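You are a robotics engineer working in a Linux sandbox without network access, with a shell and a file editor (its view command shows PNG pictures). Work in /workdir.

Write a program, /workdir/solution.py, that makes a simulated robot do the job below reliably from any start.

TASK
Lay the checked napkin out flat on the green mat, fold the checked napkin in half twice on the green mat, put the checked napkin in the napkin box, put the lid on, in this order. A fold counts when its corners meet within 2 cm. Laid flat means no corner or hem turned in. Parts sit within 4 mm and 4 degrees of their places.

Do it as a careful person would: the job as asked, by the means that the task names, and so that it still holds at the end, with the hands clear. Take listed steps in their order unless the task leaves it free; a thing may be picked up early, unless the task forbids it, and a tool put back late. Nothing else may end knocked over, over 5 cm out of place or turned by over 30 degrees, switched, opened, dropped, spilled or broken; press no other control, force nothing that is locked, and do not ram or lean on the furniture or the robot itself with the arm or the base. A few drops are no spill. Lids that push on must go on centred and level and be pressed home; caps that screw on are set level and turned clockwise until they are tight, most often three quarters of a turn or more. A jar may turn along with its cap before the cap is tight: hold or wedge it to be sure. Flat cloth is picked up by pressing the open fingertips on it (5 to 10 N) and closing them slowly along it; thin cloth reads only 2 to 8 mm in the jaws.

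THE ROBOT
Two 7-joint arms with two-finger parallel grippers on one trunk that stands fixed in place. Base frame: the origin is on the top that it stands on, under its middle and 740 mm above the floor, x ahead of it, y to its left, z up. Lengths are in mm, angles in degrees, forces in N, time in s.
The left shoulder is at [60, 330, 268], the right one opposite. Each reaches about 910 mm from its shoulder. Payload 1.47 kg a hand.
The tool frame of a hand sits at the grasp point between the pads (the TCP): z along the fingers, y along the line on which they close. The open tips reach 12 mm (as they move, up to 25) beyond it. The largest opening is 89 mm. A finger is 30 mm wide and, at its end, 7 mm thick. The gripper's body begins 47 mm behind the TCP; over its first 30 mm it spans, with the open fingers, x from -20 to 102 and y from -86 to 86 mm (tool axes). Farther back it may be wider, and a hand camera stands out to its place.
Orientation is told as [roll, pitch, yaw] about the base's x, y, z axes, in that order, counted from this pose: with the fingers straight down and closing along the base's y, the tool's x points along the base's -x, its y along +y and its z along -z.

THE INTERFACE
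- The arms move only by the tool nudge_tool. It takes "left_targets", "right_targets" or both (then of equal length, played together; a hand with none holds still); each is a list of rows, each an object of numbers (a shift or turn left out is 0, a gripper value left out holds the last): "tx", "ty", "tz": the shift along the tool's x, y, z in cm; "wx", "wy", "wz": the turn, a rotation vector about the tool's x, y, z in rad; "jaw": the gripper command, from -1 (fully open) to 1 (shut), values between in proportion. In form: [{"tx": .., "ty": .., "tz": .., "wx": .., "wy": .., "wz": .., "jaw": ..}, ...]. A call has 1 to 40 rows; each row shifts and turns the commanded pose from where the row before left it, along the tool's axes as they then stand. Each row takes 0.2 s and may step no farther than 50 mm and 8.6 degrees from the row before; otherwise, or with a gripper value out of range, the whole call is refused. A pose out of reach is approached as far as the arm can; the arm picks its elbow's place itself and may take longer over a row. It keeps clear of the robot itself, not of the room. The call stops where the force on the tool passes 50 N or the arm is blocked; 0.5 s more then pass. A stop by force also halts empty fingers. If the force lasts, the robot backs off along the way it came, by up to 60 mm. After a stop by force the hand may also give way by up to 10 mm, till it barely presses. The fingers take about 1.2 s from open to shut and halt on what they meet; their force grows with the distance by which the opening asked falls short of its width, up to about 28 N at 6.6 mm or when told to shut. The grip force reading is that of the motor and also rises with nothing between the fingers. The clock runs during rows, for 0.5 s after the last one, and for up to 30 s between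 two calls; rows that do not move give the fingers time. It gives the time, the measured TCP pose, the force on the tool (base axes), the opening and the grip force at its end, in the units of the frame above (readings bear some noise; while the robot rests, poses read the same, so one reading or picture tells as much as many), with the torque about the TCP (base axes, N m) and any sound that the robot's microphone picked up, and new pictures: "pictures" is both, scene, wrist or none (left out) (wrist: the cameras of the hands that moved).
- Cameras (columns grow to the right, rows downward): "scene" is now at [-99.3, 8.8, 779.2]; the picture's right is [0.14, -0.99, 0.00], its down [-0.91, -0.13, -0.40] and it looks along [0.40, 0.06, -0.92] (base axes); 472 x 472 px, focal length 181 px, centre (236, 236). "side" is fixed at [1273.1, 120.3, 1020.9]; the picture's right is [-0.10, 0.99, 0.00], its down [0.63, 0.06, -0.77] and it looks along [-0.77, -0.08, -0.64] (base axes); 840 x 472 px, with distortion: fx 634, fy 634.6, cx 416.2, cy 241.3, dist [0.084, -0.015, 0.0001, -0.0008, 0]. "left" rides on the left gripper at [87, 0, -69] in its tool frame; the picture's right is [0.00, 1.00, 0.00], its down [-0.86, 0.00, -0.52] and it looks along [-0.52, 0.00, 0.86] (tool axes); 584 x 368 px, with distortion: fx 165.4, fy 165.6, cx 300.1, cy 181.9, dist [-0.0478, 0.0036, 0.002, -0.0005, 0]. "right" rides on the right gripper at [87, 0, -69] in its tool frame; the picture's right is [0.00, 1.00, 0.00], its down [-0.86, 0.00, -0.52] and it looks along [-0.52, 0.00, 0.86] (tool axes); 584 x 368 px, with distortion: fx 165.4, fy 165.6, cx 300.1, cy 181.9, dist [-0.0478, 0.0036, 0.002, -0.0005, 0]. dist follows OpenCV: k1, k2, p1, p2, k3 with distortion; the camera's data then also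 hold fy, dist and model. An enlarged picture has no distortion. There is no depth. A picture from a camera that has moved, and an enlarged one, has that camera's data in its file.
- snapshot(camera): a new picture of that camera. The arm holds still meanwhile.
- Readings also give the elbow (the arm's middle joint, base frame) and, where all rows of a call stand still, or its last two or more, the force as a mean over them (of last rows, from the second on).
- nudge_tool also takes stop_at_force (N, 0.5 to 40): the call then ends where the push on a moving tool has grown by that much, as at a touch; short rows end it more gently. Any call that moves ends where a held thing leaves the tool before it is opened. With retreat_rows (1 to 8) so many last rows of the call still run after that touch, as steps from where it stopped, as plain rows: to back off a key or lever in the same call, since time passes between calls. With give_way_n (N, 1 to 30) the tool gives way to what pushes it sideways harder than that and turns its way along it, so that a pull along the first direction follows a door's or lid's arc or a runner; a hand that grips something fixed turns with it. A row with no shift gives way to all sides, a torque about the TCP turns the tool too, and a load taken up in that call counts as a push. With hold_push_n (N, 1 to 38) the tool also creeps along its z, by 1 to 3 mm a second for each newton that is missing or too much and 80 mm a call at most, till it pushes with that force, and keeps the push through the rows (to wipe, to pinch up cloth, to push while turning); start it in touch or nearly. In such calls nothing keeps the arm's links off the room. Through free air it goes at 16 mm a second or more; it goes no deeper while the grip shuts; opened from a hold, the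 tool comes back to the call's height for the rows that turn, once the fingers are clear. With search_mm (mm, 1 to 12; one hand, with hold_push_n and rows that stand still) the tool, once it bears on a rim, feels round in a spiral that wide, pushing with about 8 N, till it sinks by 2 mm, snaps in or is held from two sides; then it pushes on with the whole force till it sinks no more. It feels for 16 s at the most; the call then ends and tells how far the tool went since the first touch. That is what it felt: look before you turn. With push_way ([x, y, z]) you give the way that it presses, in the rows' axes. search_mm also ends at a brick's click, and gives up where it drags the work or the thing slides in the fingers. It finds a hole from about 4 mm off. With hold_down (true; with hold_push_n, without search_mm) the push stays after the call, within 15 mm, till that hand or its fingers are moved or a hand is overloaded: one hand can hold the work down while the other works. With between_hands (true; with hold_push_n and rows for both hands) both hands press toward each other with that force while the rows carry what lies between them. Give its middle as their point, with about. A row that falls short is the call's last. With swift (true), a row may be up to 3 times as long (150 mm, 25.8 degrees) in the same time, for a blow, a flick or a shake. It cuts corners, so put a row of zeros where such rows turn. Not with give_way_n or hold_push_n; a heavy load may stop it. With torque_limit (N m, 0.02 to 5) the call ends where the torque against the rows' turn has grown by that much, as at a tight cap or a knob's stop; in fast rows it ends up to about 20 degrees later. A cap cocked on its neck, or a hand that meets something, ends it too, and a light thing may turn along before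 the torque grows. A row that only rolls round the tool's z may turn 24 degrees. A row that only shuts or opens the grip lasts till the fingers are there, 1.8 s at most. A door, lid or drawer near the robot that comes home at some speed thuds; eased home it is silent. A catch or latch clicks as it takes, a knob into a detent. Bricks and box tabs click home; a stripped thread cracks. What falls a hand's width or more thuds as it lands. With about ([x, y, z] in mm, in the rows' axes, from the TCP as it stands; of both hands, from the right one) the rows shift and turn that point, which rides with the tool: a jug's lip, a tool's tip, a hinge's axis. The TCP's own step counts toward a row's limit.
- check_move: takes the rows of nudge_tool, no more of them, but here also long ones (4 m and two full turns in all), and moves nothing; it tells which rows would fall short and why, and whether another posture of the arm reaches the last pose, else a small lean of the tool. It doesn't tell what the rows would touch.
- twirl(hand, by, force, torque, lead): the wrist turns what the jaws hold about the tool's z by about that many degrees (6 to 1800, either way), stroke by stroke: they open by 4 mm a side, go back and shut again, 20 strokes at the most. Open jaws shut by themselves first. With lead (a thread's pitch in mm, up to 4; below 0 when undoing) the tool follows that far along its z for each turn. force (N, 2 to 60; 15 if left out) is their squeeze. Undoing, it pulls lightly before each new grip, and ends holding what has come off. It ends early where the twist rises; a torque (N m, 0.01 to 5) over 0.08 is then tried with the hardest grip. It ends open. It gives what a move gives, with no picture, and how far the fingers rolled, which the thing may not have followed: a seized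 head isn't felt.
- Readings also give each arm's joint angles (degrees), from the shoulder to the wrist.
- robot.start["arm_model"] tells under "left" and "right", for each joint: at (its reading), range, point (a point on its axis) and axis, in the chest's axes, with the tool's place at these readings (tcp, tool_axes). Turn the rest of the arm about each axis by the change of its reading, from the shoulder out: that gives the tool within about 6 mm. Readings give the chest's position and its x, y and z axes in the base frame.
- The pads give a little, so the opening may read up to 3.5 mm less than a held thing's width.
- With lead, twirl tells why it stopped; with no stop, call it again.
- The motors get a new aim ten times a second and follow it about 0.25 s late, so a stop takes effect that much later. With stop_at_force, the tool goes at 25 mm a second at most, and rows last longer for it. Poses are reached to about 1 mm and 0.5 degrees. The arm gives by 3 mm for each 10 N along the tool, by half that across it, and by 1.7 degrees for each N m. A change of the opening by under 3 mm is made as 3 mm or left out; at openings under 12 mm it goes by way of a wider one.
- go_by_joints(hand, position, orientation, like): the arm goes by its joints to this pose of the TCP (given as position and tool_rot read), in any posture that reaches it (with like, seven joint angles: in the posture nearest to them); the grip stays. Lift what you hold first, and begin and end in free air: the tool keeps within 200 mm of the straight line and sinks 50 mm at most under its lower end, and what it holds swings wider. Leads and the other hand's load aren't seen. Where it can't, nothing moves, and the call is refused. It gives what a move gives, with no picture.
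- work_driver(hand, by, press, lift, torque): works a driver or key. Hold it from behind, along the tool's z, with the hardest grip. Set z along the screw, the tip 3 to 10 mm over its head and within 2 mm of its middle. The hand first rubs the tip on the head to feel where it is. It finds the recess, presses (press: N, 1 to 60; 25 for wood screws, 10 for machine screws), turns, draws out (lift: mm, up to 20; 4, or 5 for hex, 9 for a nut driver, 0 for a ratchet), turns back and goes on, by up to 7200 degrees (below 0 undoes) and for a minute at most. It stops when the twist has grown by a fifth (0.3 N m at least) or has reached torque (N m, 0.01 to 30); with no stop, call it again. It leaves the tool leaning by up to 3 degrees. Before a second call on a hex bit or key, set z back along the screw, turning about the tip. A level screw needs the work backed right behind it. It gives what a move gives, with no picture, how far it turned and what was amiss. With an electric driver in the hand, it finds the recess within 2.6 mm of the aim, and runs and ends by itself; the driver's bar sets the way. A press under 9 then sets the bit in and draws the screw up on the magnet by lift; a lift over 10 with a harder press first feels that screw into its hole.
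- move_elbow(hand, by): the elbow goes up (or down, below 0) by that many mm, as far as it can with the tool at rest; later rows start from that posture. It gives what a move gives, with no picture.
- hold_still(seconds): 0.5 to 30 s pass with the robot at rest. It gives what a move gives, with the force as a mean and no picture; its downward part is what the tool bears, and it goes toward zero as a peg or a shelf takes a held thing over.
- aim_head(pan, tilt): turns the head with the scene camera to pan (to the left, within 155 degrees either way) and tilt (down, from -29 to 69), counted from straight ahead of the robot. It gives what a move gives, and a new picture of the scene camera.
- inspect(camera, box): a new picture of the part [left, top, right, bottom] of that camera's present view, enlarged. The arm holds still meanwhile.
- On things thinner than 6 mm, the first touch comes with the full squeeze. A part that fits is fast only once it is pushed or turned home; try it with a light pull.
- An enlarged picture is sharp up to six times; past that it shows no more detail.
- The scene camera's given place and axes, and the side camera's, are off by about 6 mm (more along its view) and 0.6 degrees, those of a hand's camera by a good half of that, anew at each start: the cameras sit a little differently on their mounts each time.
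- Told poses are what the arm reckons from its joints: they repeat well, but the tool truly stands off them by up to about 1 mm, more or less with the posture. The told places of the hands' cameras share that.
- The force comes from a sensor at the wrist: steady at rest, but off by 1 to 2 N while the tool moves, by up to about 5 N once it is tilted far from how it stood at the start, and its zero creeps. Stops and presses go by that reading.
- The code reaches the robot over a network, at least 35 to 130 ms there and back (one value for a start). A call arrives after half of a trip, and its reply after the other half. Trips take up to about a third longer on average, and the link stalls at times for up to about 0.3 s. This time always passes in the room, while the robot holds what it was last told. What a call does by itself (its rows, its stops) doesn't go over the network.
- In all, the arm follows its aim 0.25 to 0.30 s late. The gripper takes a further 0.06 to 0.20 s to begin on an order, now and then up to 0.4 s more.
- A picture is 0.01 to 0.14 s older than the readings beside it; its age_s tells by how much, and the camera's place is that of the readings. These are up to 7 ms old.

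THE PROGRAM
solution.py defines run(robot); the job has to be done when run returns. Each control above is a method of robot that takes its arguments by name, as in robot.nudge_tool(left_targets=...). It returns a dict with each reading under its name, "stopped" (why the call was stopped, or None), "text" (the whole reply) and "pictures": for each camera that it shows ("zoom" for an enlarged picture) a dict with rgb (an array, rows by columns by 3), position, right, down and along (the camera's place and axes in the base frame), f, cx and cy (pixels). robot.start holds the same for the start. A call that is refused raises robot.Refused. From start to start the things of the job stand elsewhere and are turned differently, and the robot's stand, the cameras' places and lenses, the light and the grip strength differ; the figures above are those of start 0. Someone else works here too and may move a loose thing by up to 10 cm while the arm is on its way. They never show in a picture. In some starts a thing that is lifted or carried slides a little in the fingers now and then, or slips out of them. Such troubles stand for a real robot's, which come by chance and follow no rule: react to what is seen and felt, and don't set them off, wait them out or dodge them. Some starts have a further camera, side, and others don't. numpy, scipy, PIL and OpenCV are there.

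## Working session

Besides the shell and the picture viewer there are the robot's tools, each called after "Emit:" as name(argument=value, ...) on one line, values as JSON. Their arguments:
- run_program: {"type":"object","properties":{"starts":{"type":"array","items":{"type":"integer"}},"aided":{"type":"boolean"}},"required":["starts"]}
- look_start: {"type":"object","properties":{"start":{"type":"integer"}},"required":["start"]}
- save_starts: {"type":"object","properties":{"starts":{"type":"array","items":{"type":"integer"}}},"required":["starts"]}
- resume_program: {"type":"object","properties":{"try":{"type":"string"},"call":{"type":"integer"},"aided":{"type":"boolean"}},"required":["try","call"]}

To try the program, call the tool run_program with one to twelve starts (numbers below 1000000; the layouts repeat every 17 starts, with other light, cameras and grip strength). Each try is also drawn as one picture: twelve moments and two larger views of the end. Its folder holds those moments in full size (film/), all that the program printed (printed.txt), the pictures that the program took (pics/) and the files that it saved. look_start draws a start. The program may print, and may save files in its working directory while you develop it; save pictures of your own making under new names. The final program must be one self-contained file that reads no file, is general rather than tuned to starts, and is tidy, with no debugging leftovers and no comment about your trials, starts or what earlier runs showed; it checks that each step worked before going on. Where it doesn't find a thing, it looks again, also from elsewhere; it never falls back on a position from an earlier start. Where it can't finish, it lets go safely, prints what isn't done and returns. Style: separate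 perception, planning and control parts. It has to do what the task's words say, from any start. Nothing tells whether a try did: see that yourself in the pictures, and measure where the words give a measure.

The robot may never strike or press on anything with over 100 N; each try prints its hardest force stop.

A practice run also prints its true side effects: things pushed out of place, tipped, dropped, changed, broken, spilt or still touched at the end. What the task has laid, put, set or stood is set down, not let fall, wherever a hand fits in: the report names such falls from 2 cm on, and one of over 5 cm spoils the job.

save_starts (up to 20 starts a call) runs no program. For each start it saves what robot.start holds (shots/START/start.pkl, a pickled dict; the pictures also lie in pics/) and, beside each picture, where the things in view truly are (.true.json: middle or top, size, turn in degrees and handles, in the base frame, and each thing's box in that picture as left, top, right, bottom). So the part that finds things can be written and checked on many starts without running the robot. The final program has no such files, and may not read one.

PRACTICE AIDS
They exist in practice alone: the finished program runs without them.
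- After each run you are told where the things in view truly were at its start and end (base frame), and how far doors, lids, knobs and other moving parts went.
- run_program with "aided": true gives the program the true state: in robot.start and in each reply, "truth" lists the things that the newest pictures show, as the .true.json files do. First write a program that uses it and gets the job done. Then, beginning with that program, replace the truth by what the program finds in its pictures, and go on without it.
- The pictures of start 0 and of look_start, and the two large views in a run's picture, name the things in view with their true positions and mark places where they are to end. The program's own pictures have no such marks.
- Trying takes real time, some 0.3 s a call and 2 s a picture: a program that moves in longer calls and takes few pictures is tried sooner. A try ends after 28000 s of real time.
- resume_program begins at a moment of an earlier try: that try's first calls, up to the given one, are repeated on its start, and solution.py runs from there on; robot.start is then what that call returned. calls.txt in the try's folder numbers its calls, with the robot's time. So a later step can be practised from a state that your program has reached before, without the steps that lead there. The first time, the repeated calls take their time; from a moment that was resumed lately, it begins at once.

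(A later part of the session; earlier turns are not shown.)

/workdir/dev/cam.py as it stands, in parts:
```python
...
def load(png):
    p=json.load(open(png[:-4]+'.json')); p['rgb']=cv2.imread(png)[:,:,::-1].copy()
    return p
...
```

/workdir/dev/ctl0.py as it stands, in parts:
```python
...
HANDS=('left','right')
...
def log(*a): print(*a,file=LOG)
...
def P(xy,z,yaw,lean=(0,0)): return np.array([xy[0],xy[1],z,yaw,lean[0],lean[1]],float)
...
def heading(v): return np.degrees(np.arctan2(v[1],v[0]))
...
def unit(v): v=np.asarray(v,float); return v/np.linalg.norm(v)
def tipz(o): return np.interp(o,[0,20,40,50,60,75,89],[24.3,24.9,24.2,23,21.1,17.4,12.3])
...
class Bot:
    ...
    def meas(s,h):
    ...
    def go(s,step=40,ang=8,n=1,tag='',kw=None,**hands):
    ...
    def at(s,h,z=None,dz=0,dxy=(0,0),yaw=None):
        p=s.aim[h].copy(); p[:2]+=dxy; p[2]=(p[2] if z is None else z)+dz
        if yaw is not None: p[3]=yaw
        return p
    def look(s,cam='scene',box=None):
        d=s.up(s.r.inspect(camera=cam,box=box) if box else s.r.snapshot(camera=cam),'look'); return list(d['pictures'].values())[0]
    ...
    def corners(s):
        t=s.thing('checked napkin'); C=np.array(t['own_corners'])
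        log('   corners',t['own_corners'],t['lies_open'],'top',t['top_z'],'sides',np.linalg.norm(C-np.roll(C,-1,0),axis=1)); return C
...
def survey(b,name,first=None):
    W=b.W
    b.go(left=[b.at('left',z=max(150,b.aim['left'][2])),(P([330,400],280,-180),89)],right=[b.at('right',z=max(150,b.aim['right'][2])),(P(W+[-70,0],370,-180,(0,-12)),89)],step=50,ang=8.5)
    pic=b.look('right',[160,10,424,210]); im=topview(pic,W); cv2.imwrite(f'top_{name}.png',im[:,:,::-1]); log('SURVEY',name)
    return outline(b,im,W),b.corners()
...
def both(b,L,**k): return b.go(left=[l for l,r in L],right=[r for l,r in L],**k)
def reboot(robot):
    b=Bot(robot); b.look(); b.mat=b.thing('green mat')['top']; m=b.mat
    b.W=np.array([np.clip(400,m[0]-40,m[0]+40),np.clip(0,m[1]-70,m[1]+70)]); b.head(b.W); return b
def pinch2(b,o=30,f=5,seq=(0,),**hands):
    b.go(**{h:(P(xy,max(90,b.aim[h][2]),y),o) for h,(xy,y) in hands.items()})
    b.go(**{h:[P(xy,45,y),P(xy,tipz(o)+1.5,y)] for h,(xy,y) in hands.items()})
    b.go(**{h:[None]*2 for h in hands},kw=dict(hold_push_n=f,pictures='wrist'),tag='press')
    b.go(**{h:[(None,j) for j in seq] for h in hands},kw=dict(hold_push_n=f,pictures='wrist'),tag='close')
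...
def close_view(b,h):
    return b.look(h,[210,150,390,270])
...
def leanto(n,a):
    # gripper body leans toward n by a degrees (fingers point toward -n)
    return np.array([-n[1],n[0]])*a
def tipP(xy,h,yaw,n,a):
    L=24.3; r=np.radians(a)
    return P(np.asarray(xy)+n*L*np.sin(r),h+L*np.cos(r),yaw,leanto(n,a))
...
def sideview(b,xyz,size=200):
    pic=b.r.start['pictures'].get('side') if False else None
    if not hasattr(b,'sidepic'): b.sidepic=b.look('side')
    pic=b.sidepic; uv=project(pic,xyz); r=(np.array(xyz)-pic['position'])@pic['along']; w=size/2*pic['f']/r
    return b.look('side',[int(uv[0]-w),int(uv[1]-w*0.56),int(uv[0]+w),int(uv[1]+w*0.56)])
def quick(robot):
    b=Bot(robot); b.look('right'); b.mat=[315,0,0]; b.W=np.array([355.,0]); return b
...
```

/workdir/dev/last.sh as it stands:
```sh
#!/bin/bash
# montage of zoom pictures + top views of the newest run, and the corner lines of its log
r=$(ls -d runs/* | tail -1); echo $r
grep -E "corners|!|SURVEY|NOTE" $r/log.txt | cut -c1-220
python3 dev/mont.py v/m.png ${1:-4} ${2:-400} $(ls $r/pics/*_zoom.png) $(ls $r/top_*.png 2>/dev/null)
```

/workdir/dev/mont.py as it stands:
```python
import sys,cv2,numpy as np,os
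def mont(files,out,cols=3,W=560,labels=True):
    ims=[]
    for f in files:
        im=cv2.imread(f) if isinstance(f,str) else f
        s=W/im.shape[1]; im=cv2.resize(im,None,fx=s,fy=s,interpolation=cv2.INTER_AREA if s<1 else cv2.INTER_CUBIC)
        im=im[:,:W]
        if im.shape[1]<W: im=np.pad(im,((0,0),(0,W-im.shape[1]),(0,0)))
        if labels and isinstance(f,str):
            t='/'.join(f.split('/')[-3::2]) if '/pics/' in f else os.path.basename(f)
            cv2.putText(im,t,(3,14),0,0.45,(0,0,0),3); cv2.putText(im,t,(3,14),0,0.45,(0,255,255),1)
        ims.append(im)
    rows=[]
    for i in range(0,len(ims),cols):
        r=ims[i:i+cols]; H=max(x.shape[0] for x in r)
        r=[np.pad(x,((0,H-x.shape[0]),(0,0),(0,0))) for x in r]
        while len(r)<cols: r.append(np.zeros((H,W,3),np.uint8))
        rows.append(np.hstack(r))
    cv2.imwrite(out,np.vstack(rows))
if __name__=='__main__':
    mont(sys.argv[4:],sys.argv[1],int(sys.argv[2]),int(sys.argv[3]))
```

View /workdir/v/m.png

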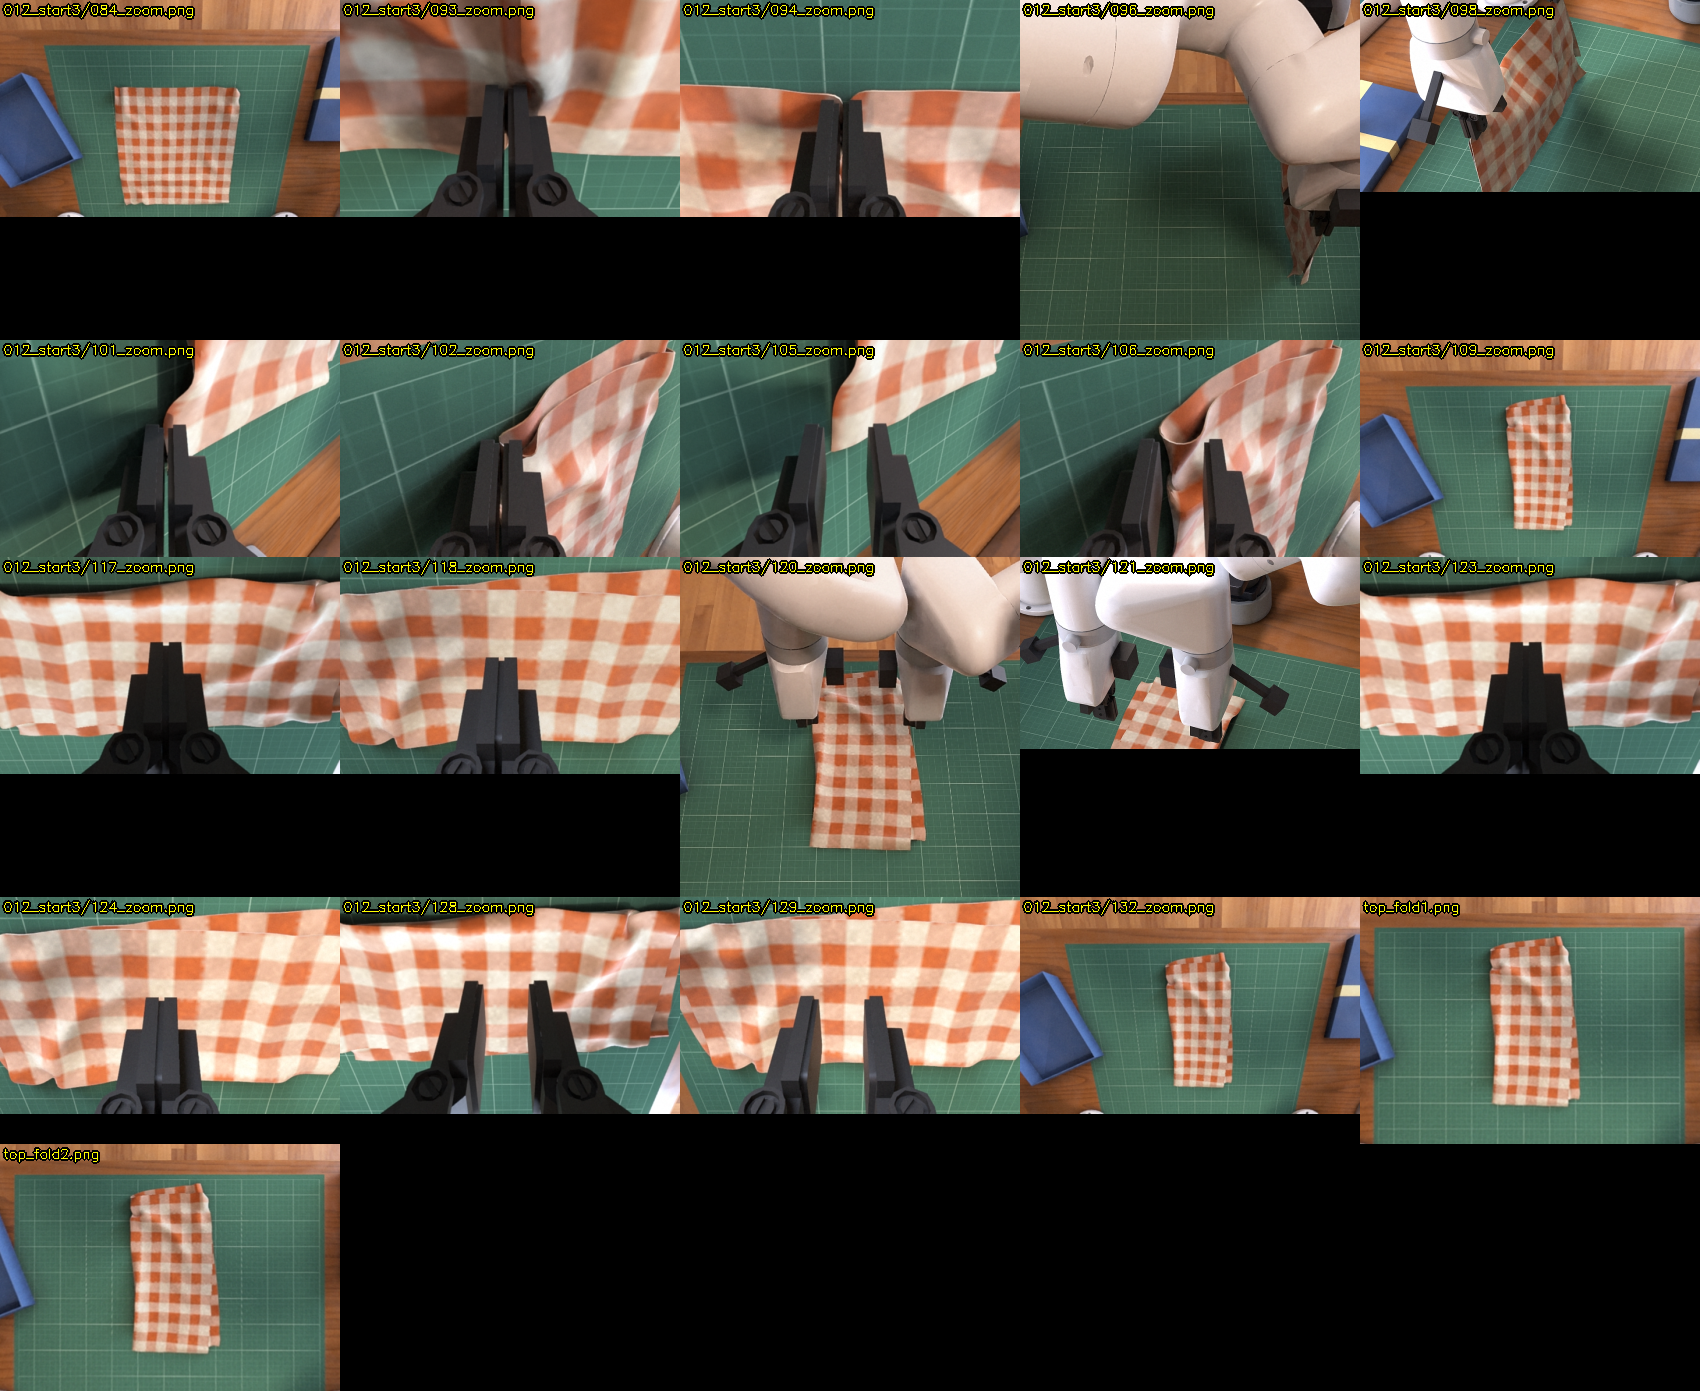

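```bash
cd /workdir && grep -E "^\[" runs/012_start3/log.txt | grep -v " look " | sed -n '5,20p' | sed -E 's/F\[[^]]*\]//g; s/ +/ /g' | cut -c1-200; python3 - <<'E'
import pickle
s=pickle.load(open('/workdir/shots/0/start.pkl','rb'))
for k,v in s['arm_model']['left'].items(): print(k,v)
print(s['arm_model']['right'])
E
```

```text
[6 14s c155.3] press l:[ 173.7 -1. 26.3 -179.9 0.1 0. ] o30.4 g0.1 j3,72 r:[ 438.3 3.1 26.1 -180. 0.2 -0.4] o29.9 g0.4 j-3,40
[7 37s c160.9] close l:[ 173.3 -0.8 26. -179.8 -0.1 -0. ] o1.7 g8.5 j3,72 r:[ 438.2 3.5 25.9 -180. 0.3 -0.3] o1.7 g27.8 j-3,40
[10 62s c165.5] l:[ 215.8 -145.8 198.2 -180.3 0.4 -0.2] o1.7 g8.4 j7,73 r:[ 483.4 -144.2 198.5 -180.1 -0.2 0.2] o1.7 g28.1 j-10,24
[14 98s c170.1] l:[ 216.4 85.3 24.3 -180.2 -39.5 -0.1] o1.7 g7.7 j-40,-71 r:[ 481.7 85.9 23.4 -179.8 -40.2 -0.1] o1.7 g27.4 j-8,52
[17 110s c171.2] l:[ 216.7 78.4 30. -180.2 -39.5 -0.1] o17.7 g0.1 j-38,-70 r:[ 482. 79.3 28.8 -179.8 -40.2 -0.1] o17.7 g0.1 j-7,54
[18 116s c172.9] l:[ 215.8 90.9 37.8 -180.2 -39.5 -0.1] o17.7 g0.0 j-42,-69 r:[ 481.8 85.5 32. -179.8 -40.3 -0.1] o17.7 g0.0 j-8,52
[21 123s c175.2] l:[ 167.7 89.5 149.4 -180.2 -0.3 -0.1] o17.7 g0.1 j-71,-70 r:[ 533.2 90.4 150.6 -180.2 0.3 -0.1] o17.7 g0.0 j2,42
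[22 125s c178.4] l:[ 331.2 400.3 278.2 -179.9 -0.3 0.1] o88.4 g0.0 j-60,-138 r:[ 285.1 -1.3 370.3 -180.1 0.2 -11.8] o88.7 g0.0 j9,60
[24 131s c182.3] l:[356. 177.1 198.7 -90.1 -0.1 -0.1] o88.4 g0.1 j-98,-41 r:[ 355.5 -191.9 198.9 -270. 0.4 -0. ] o88.7 g0.1 j1,114
[25 134s c183.7] l:[356.3 74. 130.3 -90.1 0. 0. ] o88.4 g0.1 j-110,-12 r:[ 355. -81.5 125.5 -270. 0.2 0.1] o88.7 g0.0 j12,128
[26 135s c185.1] l:[356.2 74.1 130.1 -90.1 -0.1 0. ] o29.9 g0.0 j-110,-12 r:[ 355.8 -81.9 126.2 -270. 0.3 0.1] o29.9 g0.0 j12,128
[27 136s c185.9] l:[356.3 72.5 121.8 -90.1 -0.1 0. ] o29.9 g0.1 j-111,-11 r:[ 355.4 -81.2 119. -270. 0.3 0.1] o29.9 g0.1 j12,128
[28 140s c186.9] press l:[356.3 72.7 118.5 -90.1 -0.1 0. ] o29.9 g0.0 j-112,-11 r:[ 355.3 -81.1 114.9 -270. 0.3 0.1] o29.9 g0.1 j12,128
[29 143s c188.3] close l:[356.4 72.5 117.4 -90.1 -0.1 0. ] o0.0 g22.7 j-112,-11 r:[ 355.4 -81.3 112.4 -270. 0.3 0.1] o0.0 g21.3 j12,128
[32 146s c189.2] l:[356.4 72.5 117.5 -90.1 -0.1 0. ] o0.0 g22.3 j-112,-11 r:[ 355.3 -81.3 112.6 -270. 0.3 0.1] o0.0 g21.1 j12,128
[35 149s c190.0] l:[356.4 72.5 117.5 -90.1 -0.1 0. ] o0.0 g22.8 j-112,-11 r:[ 355.3 -81.3 112.5 -270. 0.3 0.1] o0.0 g21.5 j12,128
at [-50.85, -32.18, 21.24, 128.0, 11.23, 82.52, 145.88]
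range [[-175.0, 175.0], [-116.0, 118.0], [-175.0, 175.0], [-3.0, 181.0], [-175.0, 175.0], [-95.0, 178.0], [-175.0, 175.0]]
point [[60.0, 330.0, 0.0], [60.0, 330.0, 0.0], [-38.5, 209.0, 248.0], [2.4, 229.1, 274.1], [300.2, 412.6, 304.9], [300.2, 412.6, 304.9], [363.1, 455.3, 208.0]]
axis [[0.0, 0.0, -1.0], [-0.7755, 0.6313, 0.0], [0.3362, 0.413, -0.8464], [-0.5292, 0.8262, 0.193], [-0.8209, -0.5561, 0.13], [-0.5609, 0.8279, -0.0001], [-0.0002, -0.0001, 1.0]]
slides [False, False, False, False, False, False, False]
tcp [363.1, 455.3, 58.2]
tool_axes [[-1.0, -0.0001, -0.0002], [-0.0001, 1.0, 0.0001], [0.0002, 0.0001, -1.0]]
{'at': [25.52, 14.73, 14.93, 83.37, -3.79, 82.4, -139.46], 'range': [[-175.0, 175.0], [-116.0, 118.0], [-175.0, 175.0], [-3.0, 181.0], [-175.0, 175.0], [-95.0, 178.0], [-175.0, 175.0]], 'point': [[60.0, -330.0, 0.0], [60.0, -330.0, 0.0], [127.2, -297.9, 283.4], [165.7, -264.6, 270.5], [435.0, -41.4, 301.9], [435.0, -41.4, 301.9], [492.8, 7.9, 204.9]], 'axis': [[0.0, 0.0, 1.0], [-0.4308, 0.9025, 0.0], [0.2294, 0.1095, 0.9672], [-0.6412, 0.7646, 0.0655], [0.7539, 0.6435, -0.1323], [-0.6492, 0.7606, 0.0], [0.0001, 0.0, -1.0]], 'slides': [False, False, False, False, False, False, False], 'tcp': [492.8, 7.9, 55.1], 'tool_axes': [[-1.0, 0.001, -0.0001], [0.001, 1.0, 0.0], [0.0001, 0.0, -1.0]]}
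```

```bash
cd /workdir && cat >> dev/ctl0.py <<'E'
def zfold(b,A,B,pl,pr,centre,top,bot,inn=19,o=28,side=17,hz=3,drag=50,tag='',rel='press'):
    C=b.corners()[:,:2]
    e=unit(A-B); n=np.array([e[1],-e[0]]); n*=np.sign(n@(C.mean(0)-A))
    gl=A-e*side+n*inn; gr=B+e*side+n*inn
    ex=120-np.linalg.norm(gl-gr)
    if ex>0: gl=gl+e*ex/2; gr=gr-e*ex/2
    yl=heading(e)+180*round((pl-heading(e))/180); yr=heading(e)+180*round((pr-heading(e))/180)
    b.go(left=(P(gl+e*30,150,yl),o),right=(P(gr-e*30,150,yr),o))
    pinch2(b,o,5,(0,),left=(gl,yl),right=(gr,yr)); C0=b.corners(); close_view(b,'left'); close_view(b,'right')
    mid=(gl+gr)/2; d=(gl-gr)/2
    def pr_(c,h): return tipP(c+d,h,yl,n,0),tipP(c-d,h,yr,n,0)
    hem=centre-n*78; s=hem-n*drag
    both(b,[pr_(mid+n*20,100),pr_(s-n*15,315)],step=30); b.corners()
    both(b,[pr_(s+n*10,298),pr_(s+n*80,262),pr_(s+n*(drag+135),140)],step=18); C=b.corners()
    b.look('left',[150,30,450,220]); b.look('right',[150,30,450,220]); sideview(b,[*centre,90],500)
    hb=C[bot][:,:2].mean(0); t=hb+n*(inn-5); t=t+e*((mid-C0[top][:,:2].mean(0))@e); log('NOTE target',t,'planned hem',hem)
    apex=s+n*(drag+135)
    both(b,[pr_(apex+(t-apex)*0.5,75),pr_(apex+(t-apex)*0.92,hz+12),pr_(t,hz)],step=15); b.corners(); close_view(b,'left'); close_view(b,'right')
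    b.go(left=[None]*2,right=[None]*2,kw=dict(hold_push_n=2),tag='press')
    b.go(**{h:[(None,j) for j in (10,18,o)] for h in HANDS},kw=dict(hold_push_n=2)); b.corners(); close_view(b,'left'); close_view(b,'right')
    b.go(**{h:b.at(h,z=70) for h in HANDS})
    b.go(left=P(t+d+e*40,150,yl),right=P(t-d-e*40,150,yr))
    O,C=survey(b,'fold'+tag); return O,C
E
cp dev/ctl0.py solution.py && cat >> solution.py <<'E'
def run(robot):
    b=reboot(robot); C=b.corners()[:,:2]
    O,C=zfold(b,C[1],C[0],-180,-180,np.array([350,0.]),[0,1],[2,3],tag='1')
    C=C[:,:2]; A=(C[0]+C[3])/2; ys=O[np.abs(O[:,0]-A[0]+30)<10,1]; B=np.array([A[0],ys.min()]); log('NOTE',A,B)
    zfold(b,A,B,-90,-270,np.array([350,0.]),[0,3],[1,2],tag='2',hz=6)
E
```

```text
(no output)
```

Emit:
resume_program(try="007_start3", call=63, aided=true)

```text
start 3: the program ran to its end; ended at 211 s after 49 calls; force stops 0; side effects: none; picture: runs/013_start3/film.png
truly, at the start (base frame, mm): checked napkin middle [316.0, 19.0, 19.0], its own corners [[391.0, -25.0, 1.0], [338.0, 65.0, 1.0], [356.0, 58.0, 36.0], [243.0, -88.0, 6.0]], 22% lying open; green mat top [315.0, 0.0, 0.0], turned 90.0 degrees; napkin box top [345.0, 248.0, 4.0], turned -158.0 degrees; napkin box middle [345.0, 248.0, 20.0], turned -158.0 degrees; bow lid middle [368.0, -260.0, 22.0], turned -38.0 degrees
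truly, at the end (base frame, mm): checked napkin middle [389.0, 31.0, 9.0], its own corners [[361.0, 81.0, 13.0], [394.0, 115.0, 3.0], [376.0, 34.0, 1.0], [449.0, -32.0, 42.0]], 28% lying open; green mat top [315.0, 0.0, 0.0], turned 90.0 degrees; napkin box top [345.0, 389.0, 4.0], turned -158.0 degrees; napkin box middle [345.0, 389.0, 20.0], turned -158.0 degrees; bow lid middle [439.0, -440.0, 22.0], turned 0.0 degrees
```

```bash
cd /workdir && dev/last.sh 5 340; grep -E " close " $(ls -d runs/* | tail -1)/log.txt | cut -c1-250
```

```text
runs/013_start3
   corners [[456.0, 146.0, 13.0], [153.0, 150.0, 15.0], [154.0, -152.0, 1.0], [451.0, -144.0, 1.0]] 0.95 top 15.0 sides [303.  302.3 297.1 290.3]
   corners [[456.0, 146.0, 13.0], [153.0, 150.0, 15.0], [154.0, -152.0, 1.0], [451.0, -144.0, 1.0]] 0.95 top 15.0 sides [303.  302.3 297.1 290.3]
   corners [[459.0, 140.0, 0.0], [149.0, 144.0, 1.0], [156.0, -146.0, 1.0], [458.0, -137.0, 1.0]] 0.92 top 14.0 sides [310.  290.1 302.1 277. ]
   corners [[503.0, 155.0, 308.0], [194.0, 150.0, 305.0], [197.0, 157.0, 37.0], [495.0, 166.0, 46.0]] 0.09 top 326.0 sides [309.1 268.1 298.3 262.4]
   corners [[501.0, -47.0, 134.0], [191.0, -50.0, 129.0], [204.0, 84.0, 12.0], [498.0, 58.0, 14.0]] 0.46 top 151.0 sides [310.1 178.4 295.2 159.5]
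NOTE target [351.2  57. ] planned hem [351.  78.]
   corners [[503.0, 67.0, 1.0], [190.0, 50.0, 1.0], [193.0, 80.0, 6.0], [503.0, 78.0, 0.0]] 0.46 top 26.0 sides [313.5  30.6 310.1  11. ]
   corners [[502.0, 78.0, 1.0], [191.0, 39.0, 1.0], [190.0, 71.0, 4.0], [501.0, 79.0, 0.0]] 0.46 top 24.0 sides [313.4  32.2 311.1   1.7]
SURVEY fold1
   corners [[501.0, 76.0, 9.0], [193.0, 40.0, 4.0], [191.0, 74.0, 8.0], [502.0, 75.0, 8.0]] 0.46 top 25.0 sides [310.1  34.3 311.    1.7]
NOTE [501.5  75.5] [501.5 -70. ]
   corners [[501.0, 76.0, 9.0], [193.0, 40.0, 4.0], [191.0, 74.0, 8.0], [502.0, 75.0, 8.0]] 0.46 top 25.0 sides [310.1  34.3 311.    1.7]
   corners [[498.0, 77.0, 1.0], [200.0, 36.0, 4.0], [194.0, 75.0, 10.0], [502.0, 76.0, 1.0]] 0.48 top 19.0 sides [300.8  39.9 308.1   4.1]
   corners [[492.0, 77.0, 296.0], [502.0, 80.0, 30.0], [379.0, 35.0, 10.0], [599.0, 20.0, 64.0]] 0.16 top 316.0 sides [266.2 132.5 227.  261.8]
   corners [[285.0, 80.0, 126.0], [393.0, 114.0, 4.0], [376.0, 33.0, 2.0], [451.0, -36.0, 39.0]] 0.28 top 142.0 sides [166.4  82.8 108.4 220.4]
NOTE target [370.5  -0.2] planned hem [428.   0.]
   corners [[359.0, 81.0, 6.0], [394.0, 115.0, 3.0], [376.0, 34.0, 0.0], [449.0, -33.0, 41.0]] 0.28 top 41.0 sides [ 48.9  83.  107.2 149.4]
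   corners [[348.0, 81.0, 3.0], [393.0, 115.0, 3.0], [376.0, 34.0, 1.0], [448.0, -32.0, 42.0]] 0.28 top 42.0 sides [ 56.4  82.8 105.9 155.9]
SURVEY fold2
   corners [[361.0, 81.0, 13.0], [394.0, 115.0, 3.0], [376.0, 34.0, 1.0], [449.0, -32.0, 42.0]] 0.28 top 42.0 sides [ 48.4  83.  106.6 146.1]
[7 25s c157.7] close l:[ 171.3  130.8   26.2 -180.4    0.1   -0.1] F[-0.5, 1.9, 9.8] o2.0 g27.9 j-2,62 r:[ 440.   129.7   26.1 -180.7    0.6   -0.3] F[-0.1, -0.9, 5.5] o2.0 g27.5 j3,52
[31 149s c189.4] close l:[482.8  63.2  27.  -90.1  -0.2  -0.4] F[0.4, -0.2, 5.2] o1.7 g8.5 j-13,115 r:[ 483.   -55.9   26.4 -270.    -0.1   -0.3] F[0.2, 0.6, 5.2] o0.0 g0.4 j2,124
```

View /workdir/v/m.png

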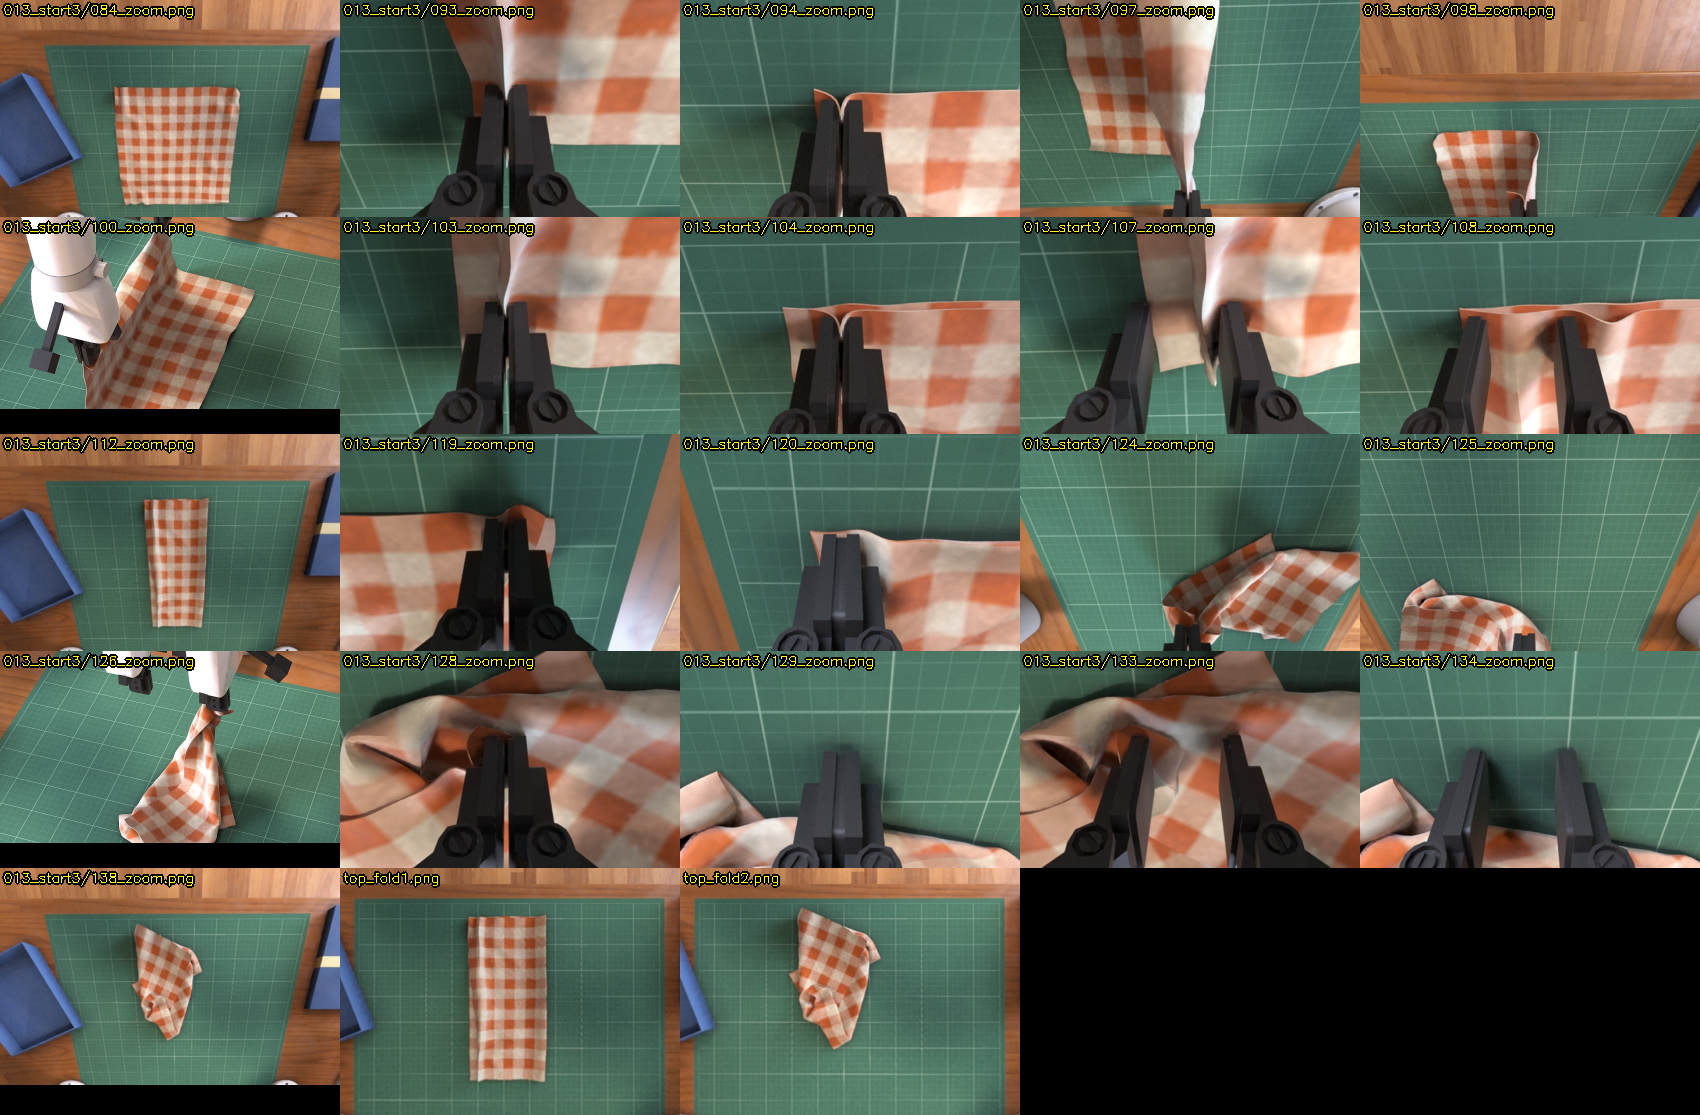

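```bash
cd /workdir && grep -n -B1 "SURVEY fold1" runs/013_start3/log.txt | cut -c1-60; cat >> dev/ctl0.py <<'E'
def trial(b,h,xy,yaw,o,f,seq,lift=0):
    b.go(**{h:[(P(xy,60,yaw),o),P(xy,tipz(o)+4,yaw)]})
    b.go(**{h:[None]*3},kw=dict(hold_push_n=f),tag='press'); t=b.st['clock']; z=b.meas(h)[2]
    b.go(**{h:[(None,j) for j in seq]},kw=dict(hold_push_n=f),tag='close')
    log('NOTE',xy,'o',o,'f',f,seq,'->',b.st[h+'_opening'],b.st[h+'_gripper_force'],'F',b.st[h+'_force'],'dt',round(b.st['clock']-t,1),'z',z,b.meas(h)[2])
    b.look(h,[190,130,410,270])
    b.go(**{h:[(None,o)]},kw=dict(hold_push_n=3)); b.go(**{h:b.at(h,z=60)})
E
cp dev/ctl0.py solution.py && cat >> solution.py <<'E'
def run(robot):
    b=quick(robot); b.go(right=P([350,0],150,-270))
    for x,o,f,seq in [(350,45,9,(0,)),(460,30,9,(0,)),(240,30,9,(26,22,18,14,0)),(405,45,5,(0,)),(295,60,8,(0,))]:
        trial(b,'right',[x,0],-270,o,f,seq)
    survey(b,'x')
E
```

```text
42-[26 107s c176.7] look l:[ 329.7  399.7  281.  -180.1   -0
43:SURVEY fold1
```

Emit:
resume_program(try="013_start3", call=89, aided=true)

```text
start 3: the program ran to its end; ended at 229 s after 34 calls; force stops 0; side effects: none; picture: runs/014_start3/film.png
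truly, at the start (base frame, mm): checked napkin middle [316.0, 19.0, 19.0], its own corners [[391.0, -25.0, 1.0], [338.0, 65.0, 1.0], [356.0, 58.0, 36.0], [243.0, -88.0, 6.0]], 22% lying open; green mat top [315.0, 0.0, 0.0], turned 90.0 degrees; napkin box top [345.0, 248.0, 4.0], turned -158.0 degrees; napkin box middle [345.0, 248.0, 20.0], turned -158.0 degrees; bow lid middle [368.0, -260.0, 22.0], turned -38.0 degrees
truly, at the end (base frame, mm): checked napkin middle [350.0, 8.0, 4.0], its own corners [[493.0, 80.0, 11.0], [217.0, 37.0, 4.0], [214.0, 80.0, 10.0], [498.0, 73.0, 9.0]], 44% lying open; green mat top [315.0, 0.0, 0.0], turned 90.0 degrees; napkin box top [345.0, 389.0, 4.0], turned -158.0 degrees; napkin box middle [345.0, 389.0, 20.0], turned -158.0 degrees; bow lid middle [439.0, -440.0, 22.0], turned 0.0 degrees
```

```bash
cd /workdir && dev/last.sh 4 400
```

```text
runs/014_start3
NOTE [350, 0] o 45 f 9 (0,) -> 10.4 24.2 F [-1.1, -0.4, 9.7] dt 2.4 z 25.2 26.7
NOTE [460, 0] o 30 f 9 (0,) -> 6.1 27.9 F [0.0, 0.1, 9.0] dt 1.4 z 26.2 26.7
NOTE [240, 0] o 30 f 9 (26, 22, 18, 14, 0) -> 2.3 3.4 F [-0.8, -0.8, 9.0] dt 7.4 z 26.4 26.2
NOTE [405, 0] o 45 f 5 (0,) -> 10.4 23.6 F [-0.1, -0.1, 5.6] dt 2.7 z 24.9 26.8
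NOTE [295, 0] o 60 f 8 (0,) -> 2.9 6.0 F [0.1, -0.2, 7.8] dt 5.6 z 22.6 26.2
SURVEY x
   corners [[493.0, 80.0, 11.0], [217.0, 37.0, 4.0], [214.0, 80.0, 10.0], [498.0, 73.0, 9.0]] 0.44 top 22.0 sides [279.4  43.5 284.1   8.8]
```

View /workdir/v/m.png

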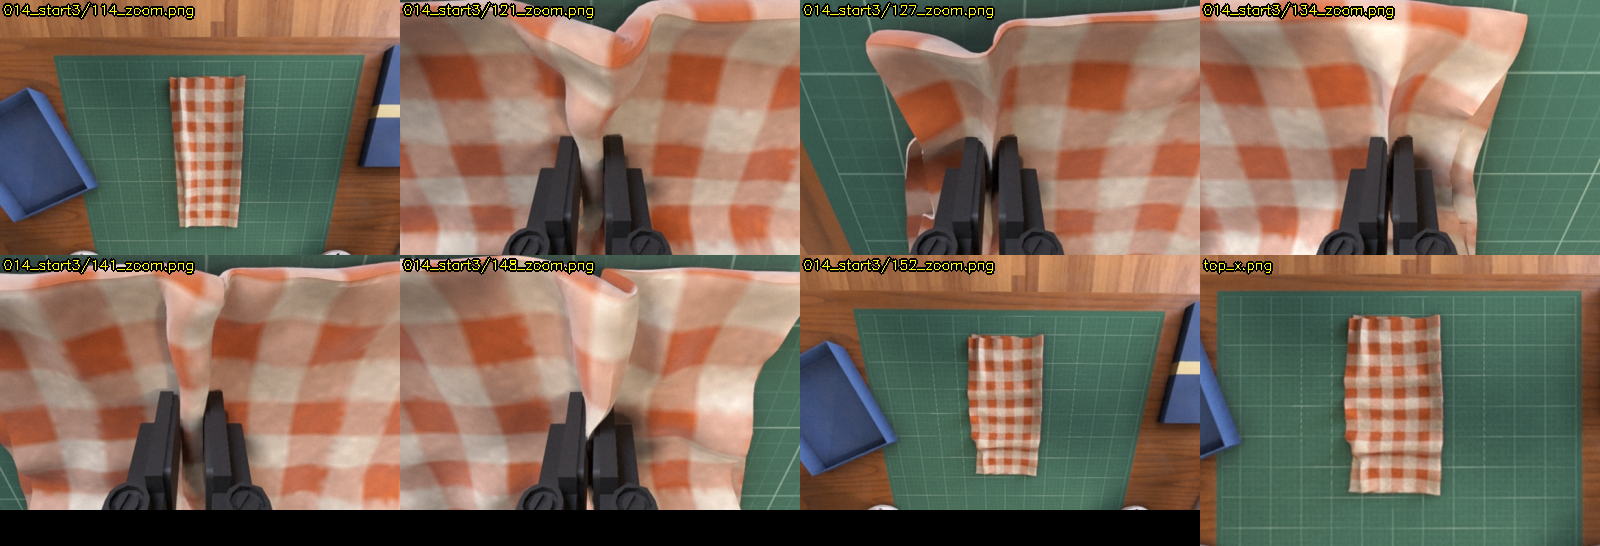

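```bash
cd /workdir && cat >> dev/ctl0.py <<'E'
def onefold(b,h,xy,yaw,n,end,o,f,lean=20,hz=6):
    b.go(**{h:[(P(xy,60,yaw),o),P(xy,tipz(o)+4,yaw)]})
    b.go(**{h:[None]*3},kw=dict(hold_push_n=f),tag='press')
    b.go(**{h:[(None,0)]},kw=dict(hold_push_n=f),tag='close'); log('NOTE',b.st[h+'_opening'],b.st[h+'_gripper_force']); b.corners()
    b.look(h,[190,130,410,270]); s=end-n*215; xy=np.array(xy)
    b.go(**{h:[tipP(xy,80,yaw,n,0),tipP(xy,170,yaw,n,0),tipP(s,170,yaw,n,0)]},step=20); b.corners(); sideview(b,[*s,90],400); b.look(h,[150,100,450,290])
    b.go(**{h:[tipP(s+n*20,150,yaw,n,0),tipP(s+n*70,122,yaw,n,lean*0.3),tipP(s+n*160,35,yaw,n,lean),tipP(s+n*195,hz+6,yaw,n,lean),tipP(end,hz,yaw,n,lean)]},step=18); b.corners(); b.look(h,[150,100,450,290])
    b.go(**{h:(None,22)}); b.corners(); b.go(**{h:b.at(h,dxy=n*12,dz=35)})
E
cp dev/ctl0.py solution.py && cat >> solution.py <<'E'
def run(robot):
    b=quick(robot); b.go(right=P([346,0],150,-270))
    onefold(b,'right',[346,3],-270,np.array([1.,0]),np.array([430,3]),34,9)
    survey(b,'x'); sideview(b,[350,0,0],300)
E
```

```text
(no output)
```

Emit:
resume_program(try="013_start3", call=89, aided=true)

```text
start 3: the program ran to its end; ended at 203 s after 17 calls; force stops 0; side effects: none; picture: runs/015_start3/film.png
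truly, at the start (base frame, mm): checked napkin middle [316.0, 19.0, 19.0], its own corners [[391.0, -25.0, 1.0], [338.0, 65.0, 1.0], [356.0, 58.0, 36.0], [243.0, -88.0, 6.0]], 22% lying open; green mat top [315.0, 0.0, 0.0], turned 90.0 degrees; napkin box top [345.0, 248.0, 4.0], turned -158.0 degrees; napkin box middle [345.0, 248.0, 20.0], turned -158.0 degrees; bow lid middle [368.0, -260.0, 22.0], turned -38.0 degrees
truly, at the end (base frame, mm): checked napkin middle [338.0, 1.0, 17.0], its own corners [[308.0, 54.0, 3.0], [304.0, 49.0, 5.0], [227.0, -4.0, 11.0], [359.0, -43.0, 10.0]], 24% lying open; green mat top [315.0, 0.0, 0.0], turned 90.0 degrees; napkin box top [345.0, 389.0, 4.0], turned -158.0 degrees; napkin box middle [345.0, 389.0, 20.0], turned -158.0 degrees; bow lid middle [439.0, -440.0, 22.0], turned 0.0 degrees
```

```bash
cd /workdir && dev/last.sh 4 400
```

```text
runs/015_start3
NOTE 2.3 2.3
   corners [[490.0, 78.0, 10.0], [207.0, 41.0, 3.0], [199.0, 76.0, 10.0], [499.0, 74.0, 11.0]] 0.44 top 26.0 sides [285.5  36.6 300.    9.9]
   corners [[246.0, 66.0, 22.0], [183.0, 53.0, 22.0], [224.0, -8.0, 11.0], [341.0, -33.0, 11.0]] 0.16 top 179.0 sides [ 64.3  74.3 119.6 137.6]
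   corners [[309.0, 55.0, 4.0], [305.0, 50.0, 5.0], [227.0, -4.0, 11.0], [360.0, -43.0, 10.0]] 0.23 top 51.0 sides [  6.5  95.1 138.6 110.6]
   corners [[308.0, 54.0, 3.0], [304.0, 49.0, 4.0], [227.0, -4.0, 11.0], [359.0, -43.0, 10.0]] 0.23 top 53.0 sides [  6.5  93.7 137.6 109.8]
SURVEY x
   corners [[308.0, 54.0, 3.0], [304.0, 49.0, 5.0], [227.0, -4.0, 11.0], [359.0, -43.0, 10.0]] 0.24 top 53.0 sides [  6.7  93.7 137.6 109.8]
```

View /workdir/v/m.png

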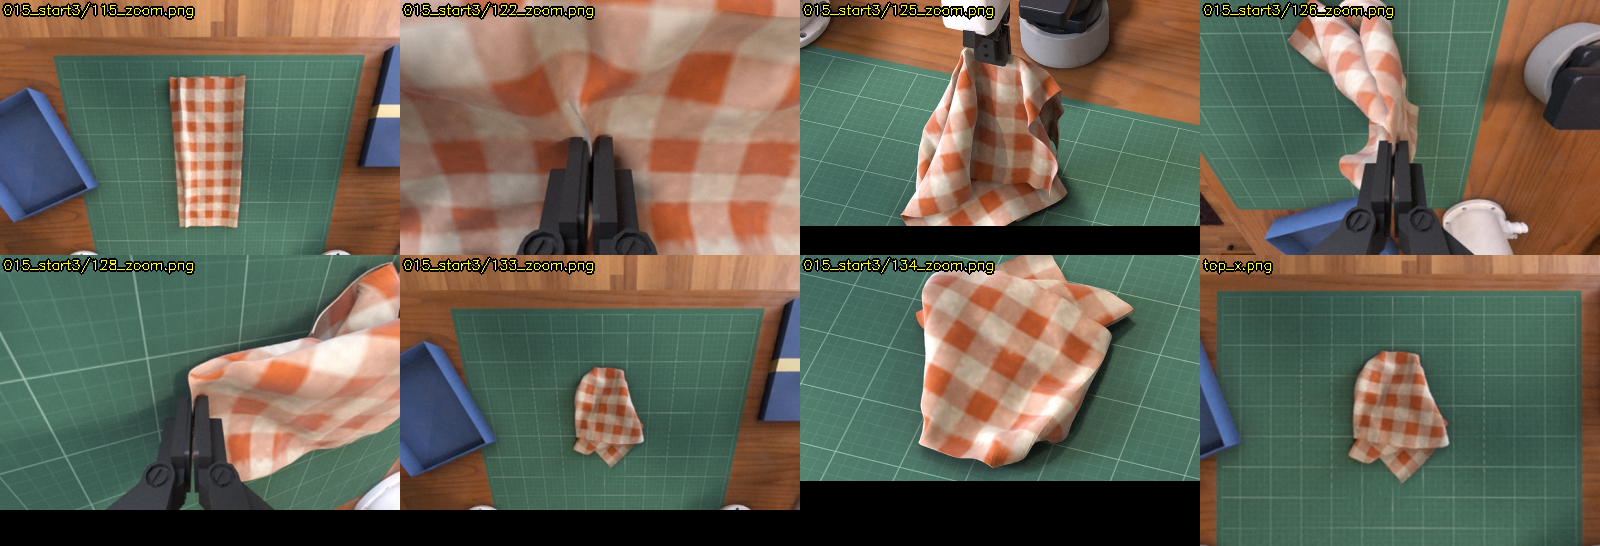

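```bash
cd /workdir && cat >> dev/ctl0.py <<'E'
def plough(b,n,o=36,f=7,lean=0,**hands):
    # hands: name=(xy of the gap's middle, yaw); n points into the cloth
    L=leanto(-n,lean)
    b.go(**{h:[(P(xy,max(70,b.aim[h][2]),y,L),o),P(xy,40,y,L),P(xy,tipz(o)+3,y,L)] for h,(xy,y) in hands.items()})
    b.go(**{h:[None]*3 for h in hands},kw=dict(hold_push_n=f),tag='press')
    for h in hands: b.look(h,[190,130,410,270])
    seq=list(np.arange(o-6,11,-6))+[0]
    b.go(**{h:[(b.at(h,dxy=n*(o-max(j,3))/2),j) for j in seq]+[None]*3 for h in hands},tag='close')
    log('NOTE',[(b.st[h+'_opening'],b.st[h+'_gripper_force'],b.st[h+'_force']) for h in hands]); b.corners()
    for h in hands: b.look(h,[190,130,410,270])
E
cp dev/ctl0.py solution.py && cat >> solution.py <<'E'
def run(robot):
    b=quick(robot)
    for far,lean in ((1,0),(0,3)):
        C=b.corners()[:,:2]; x=C[3][0] if far else C[2][0]; n=np.array([-1.,0]) if far else np.array([1.,0]); yy=C[3][1] if far else C[2][1]
        gl=np.array([x,yy-14])+n*12; gr=gl-[0,120]
        b.go(left=P(gl+[30*(1-far),60],150,-90),right=P(gr+[30*(1-far),-60],150,-270))
        plough(b,n,36,7,lean,left=(gl,-90),right=(gr,-270))
        b.go(left=b.at('left',dz=45,dxy=n*20),right=b.at('right',dz=45,dxy=n*20),step=15); log('NOTE lifted'); b.corners()
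        for h in HANDS: b.look(h,[190,130,410,270])
        b.go(left=b.at('left',dz=-41,dxy=-n*30),right=b.at('right',dz=-41,dxy=-n*30),step=15)
        b.go(left=(None,20),right=(None,20)); b.go(left=b.at('left',z=100),right=b.at('right',z=100)); b.corners()
    b.go(left=b.at('left',dxy=[40,60]),right=b.at('right',dxy=[40,-60]))
    survey(b,'x')
E
```

```text
(no output)
```

Emit:
resume_program(try="013_start3", call=89, aided=true)

```text
start 3: the program ran to its end; ended at 214 s after 32 calls; force stops 0; side effects: none; picture: runs/016_start3/film.png
truly, at the start (base frame, mm): checked napkin middle [316.0, 19.0, 19.0], its own corners [[391.0, -25.0, 1.0], [338.0, 65.0, 1.0], [356.0, 58.0, 36.0], [243.0, -88.0, 6.0]], 22% lying open; green mat top [315.0, 0.0, 0.0], turned 90.0 degrees; napkin box top [345.0, 248.0, 4.0], turned -158.0 degrees; napkin box middle [345.0, 248.0, 20.0], turned -158.0 degrees; bow lid middle [368.0, -260.0, 22.0], turned -38.0 degrees
truly, at the end (base frame, mm): checked napkin middle [347.0, 8.0, 3.0], its own corners [[501.0, 77.0, 18.0], [206.0, 35.0, 5.0], [204.0, 75.0, 10.0], [496.0, 77.0, 13.0]], 47% lying open; green mat top [315.0, 0.0, 0.0], turned 90.0 degrees; napkin box top [345.0, 389.0, 4.0], turned -158.0 degrees; napkin box middle [345.0, 389.0, 20.0], turned -158.0 degrees; bow lid middle [439.0, -440.0, 22.0], turned 0.0 degrees
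```

```bash
cd /workdir && dev/last.sh 4 400
```

```text
runs/016_start3
   corners [[501.0, 76.0, 9.0], [193.0, 40.0, 4.0], [191.0, 74.0, 8.0], [502.0, 75.0, 8.0]] 0.46 top 25.0 sides [310.1  34.3 311.    1.7]
NOTE [(2.9, 5.9, [2.5, -0.5, 6.6]), (3.5, 28.0, [1.4, 0.5, 7.4])]
   corners [[475.0, 77.0, 26.0], [198.0, 39.0, 4.0], [194.0, 75.0, 9.0], [476.0, 74.0, 11.0]] 0.44 top 26.0 sides [280.5  36.6 282.   15.3]
NOTE lifted
   corners [[453.0, 78.0, 68.0], [197.0, 39.0, 4.0], [193.0, 75.0, 9.0], [453.0, 75.0, 53.0]] 0.41 top 68.0 sides [266.7  36.6 263.7  15.3]
   corners [[502.0, 75.0, 19.0], [202.0, 39.0, 4.0], [196.0, 77.0, 10.0], [497.0, 75.0, 13.0]] 0.47 top 20.0 sides [302.5  38.9 301.    7.8]
   corners [[502.0, 75.0, 19.0], [202.0, 39.0, 4.0], [196.0, 77.0, 10.0], [497.0, 75.0, 13.0]] 0.47 top 20.0 sides [302.5  38.9 301.    7.8]
NOTE [(3.2, 7.1, [-1.3, -1.0, 7.4]), (3.2, 27.6, [-1.2, 0.0, 9.9])]
   corners [[502.0, 75.0, 19.0], [225.0, 34.0, 14.0], [226.0, 74.0, 9.0], [497.0, 75.0, 13.0]] 0.43 top 27.0 sides [280.1  40.3 271.    7.8]
NOTE lifted
   corners [[503.0, 75.0, 19.0], [245.0, 36.0, 56.0], [244.0, 75.0, 52.0], [497.0, 75.0, 13.0]] 0.4 top 68.0 sides [263.5  39.2 256.    8.5]
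   corners [[501.0, 77.0, 18.0], [206.0, 35.0, 5.0], [204.0, 75.0, 10.0], [496.0, 77.0, 13.0]] 0.47 top 18.0 sides [298.3  40.4 292.    7.1]
SURVEY x
   corners [[501.0, 77.0, 18.0], [206.0, 35.0, 5.0], [204.0, 75.0, 10.0], [496.0, 77.0, 13.0]] 0.47 top 18.0 sides [298.3  40.4 292.    7.1]
```

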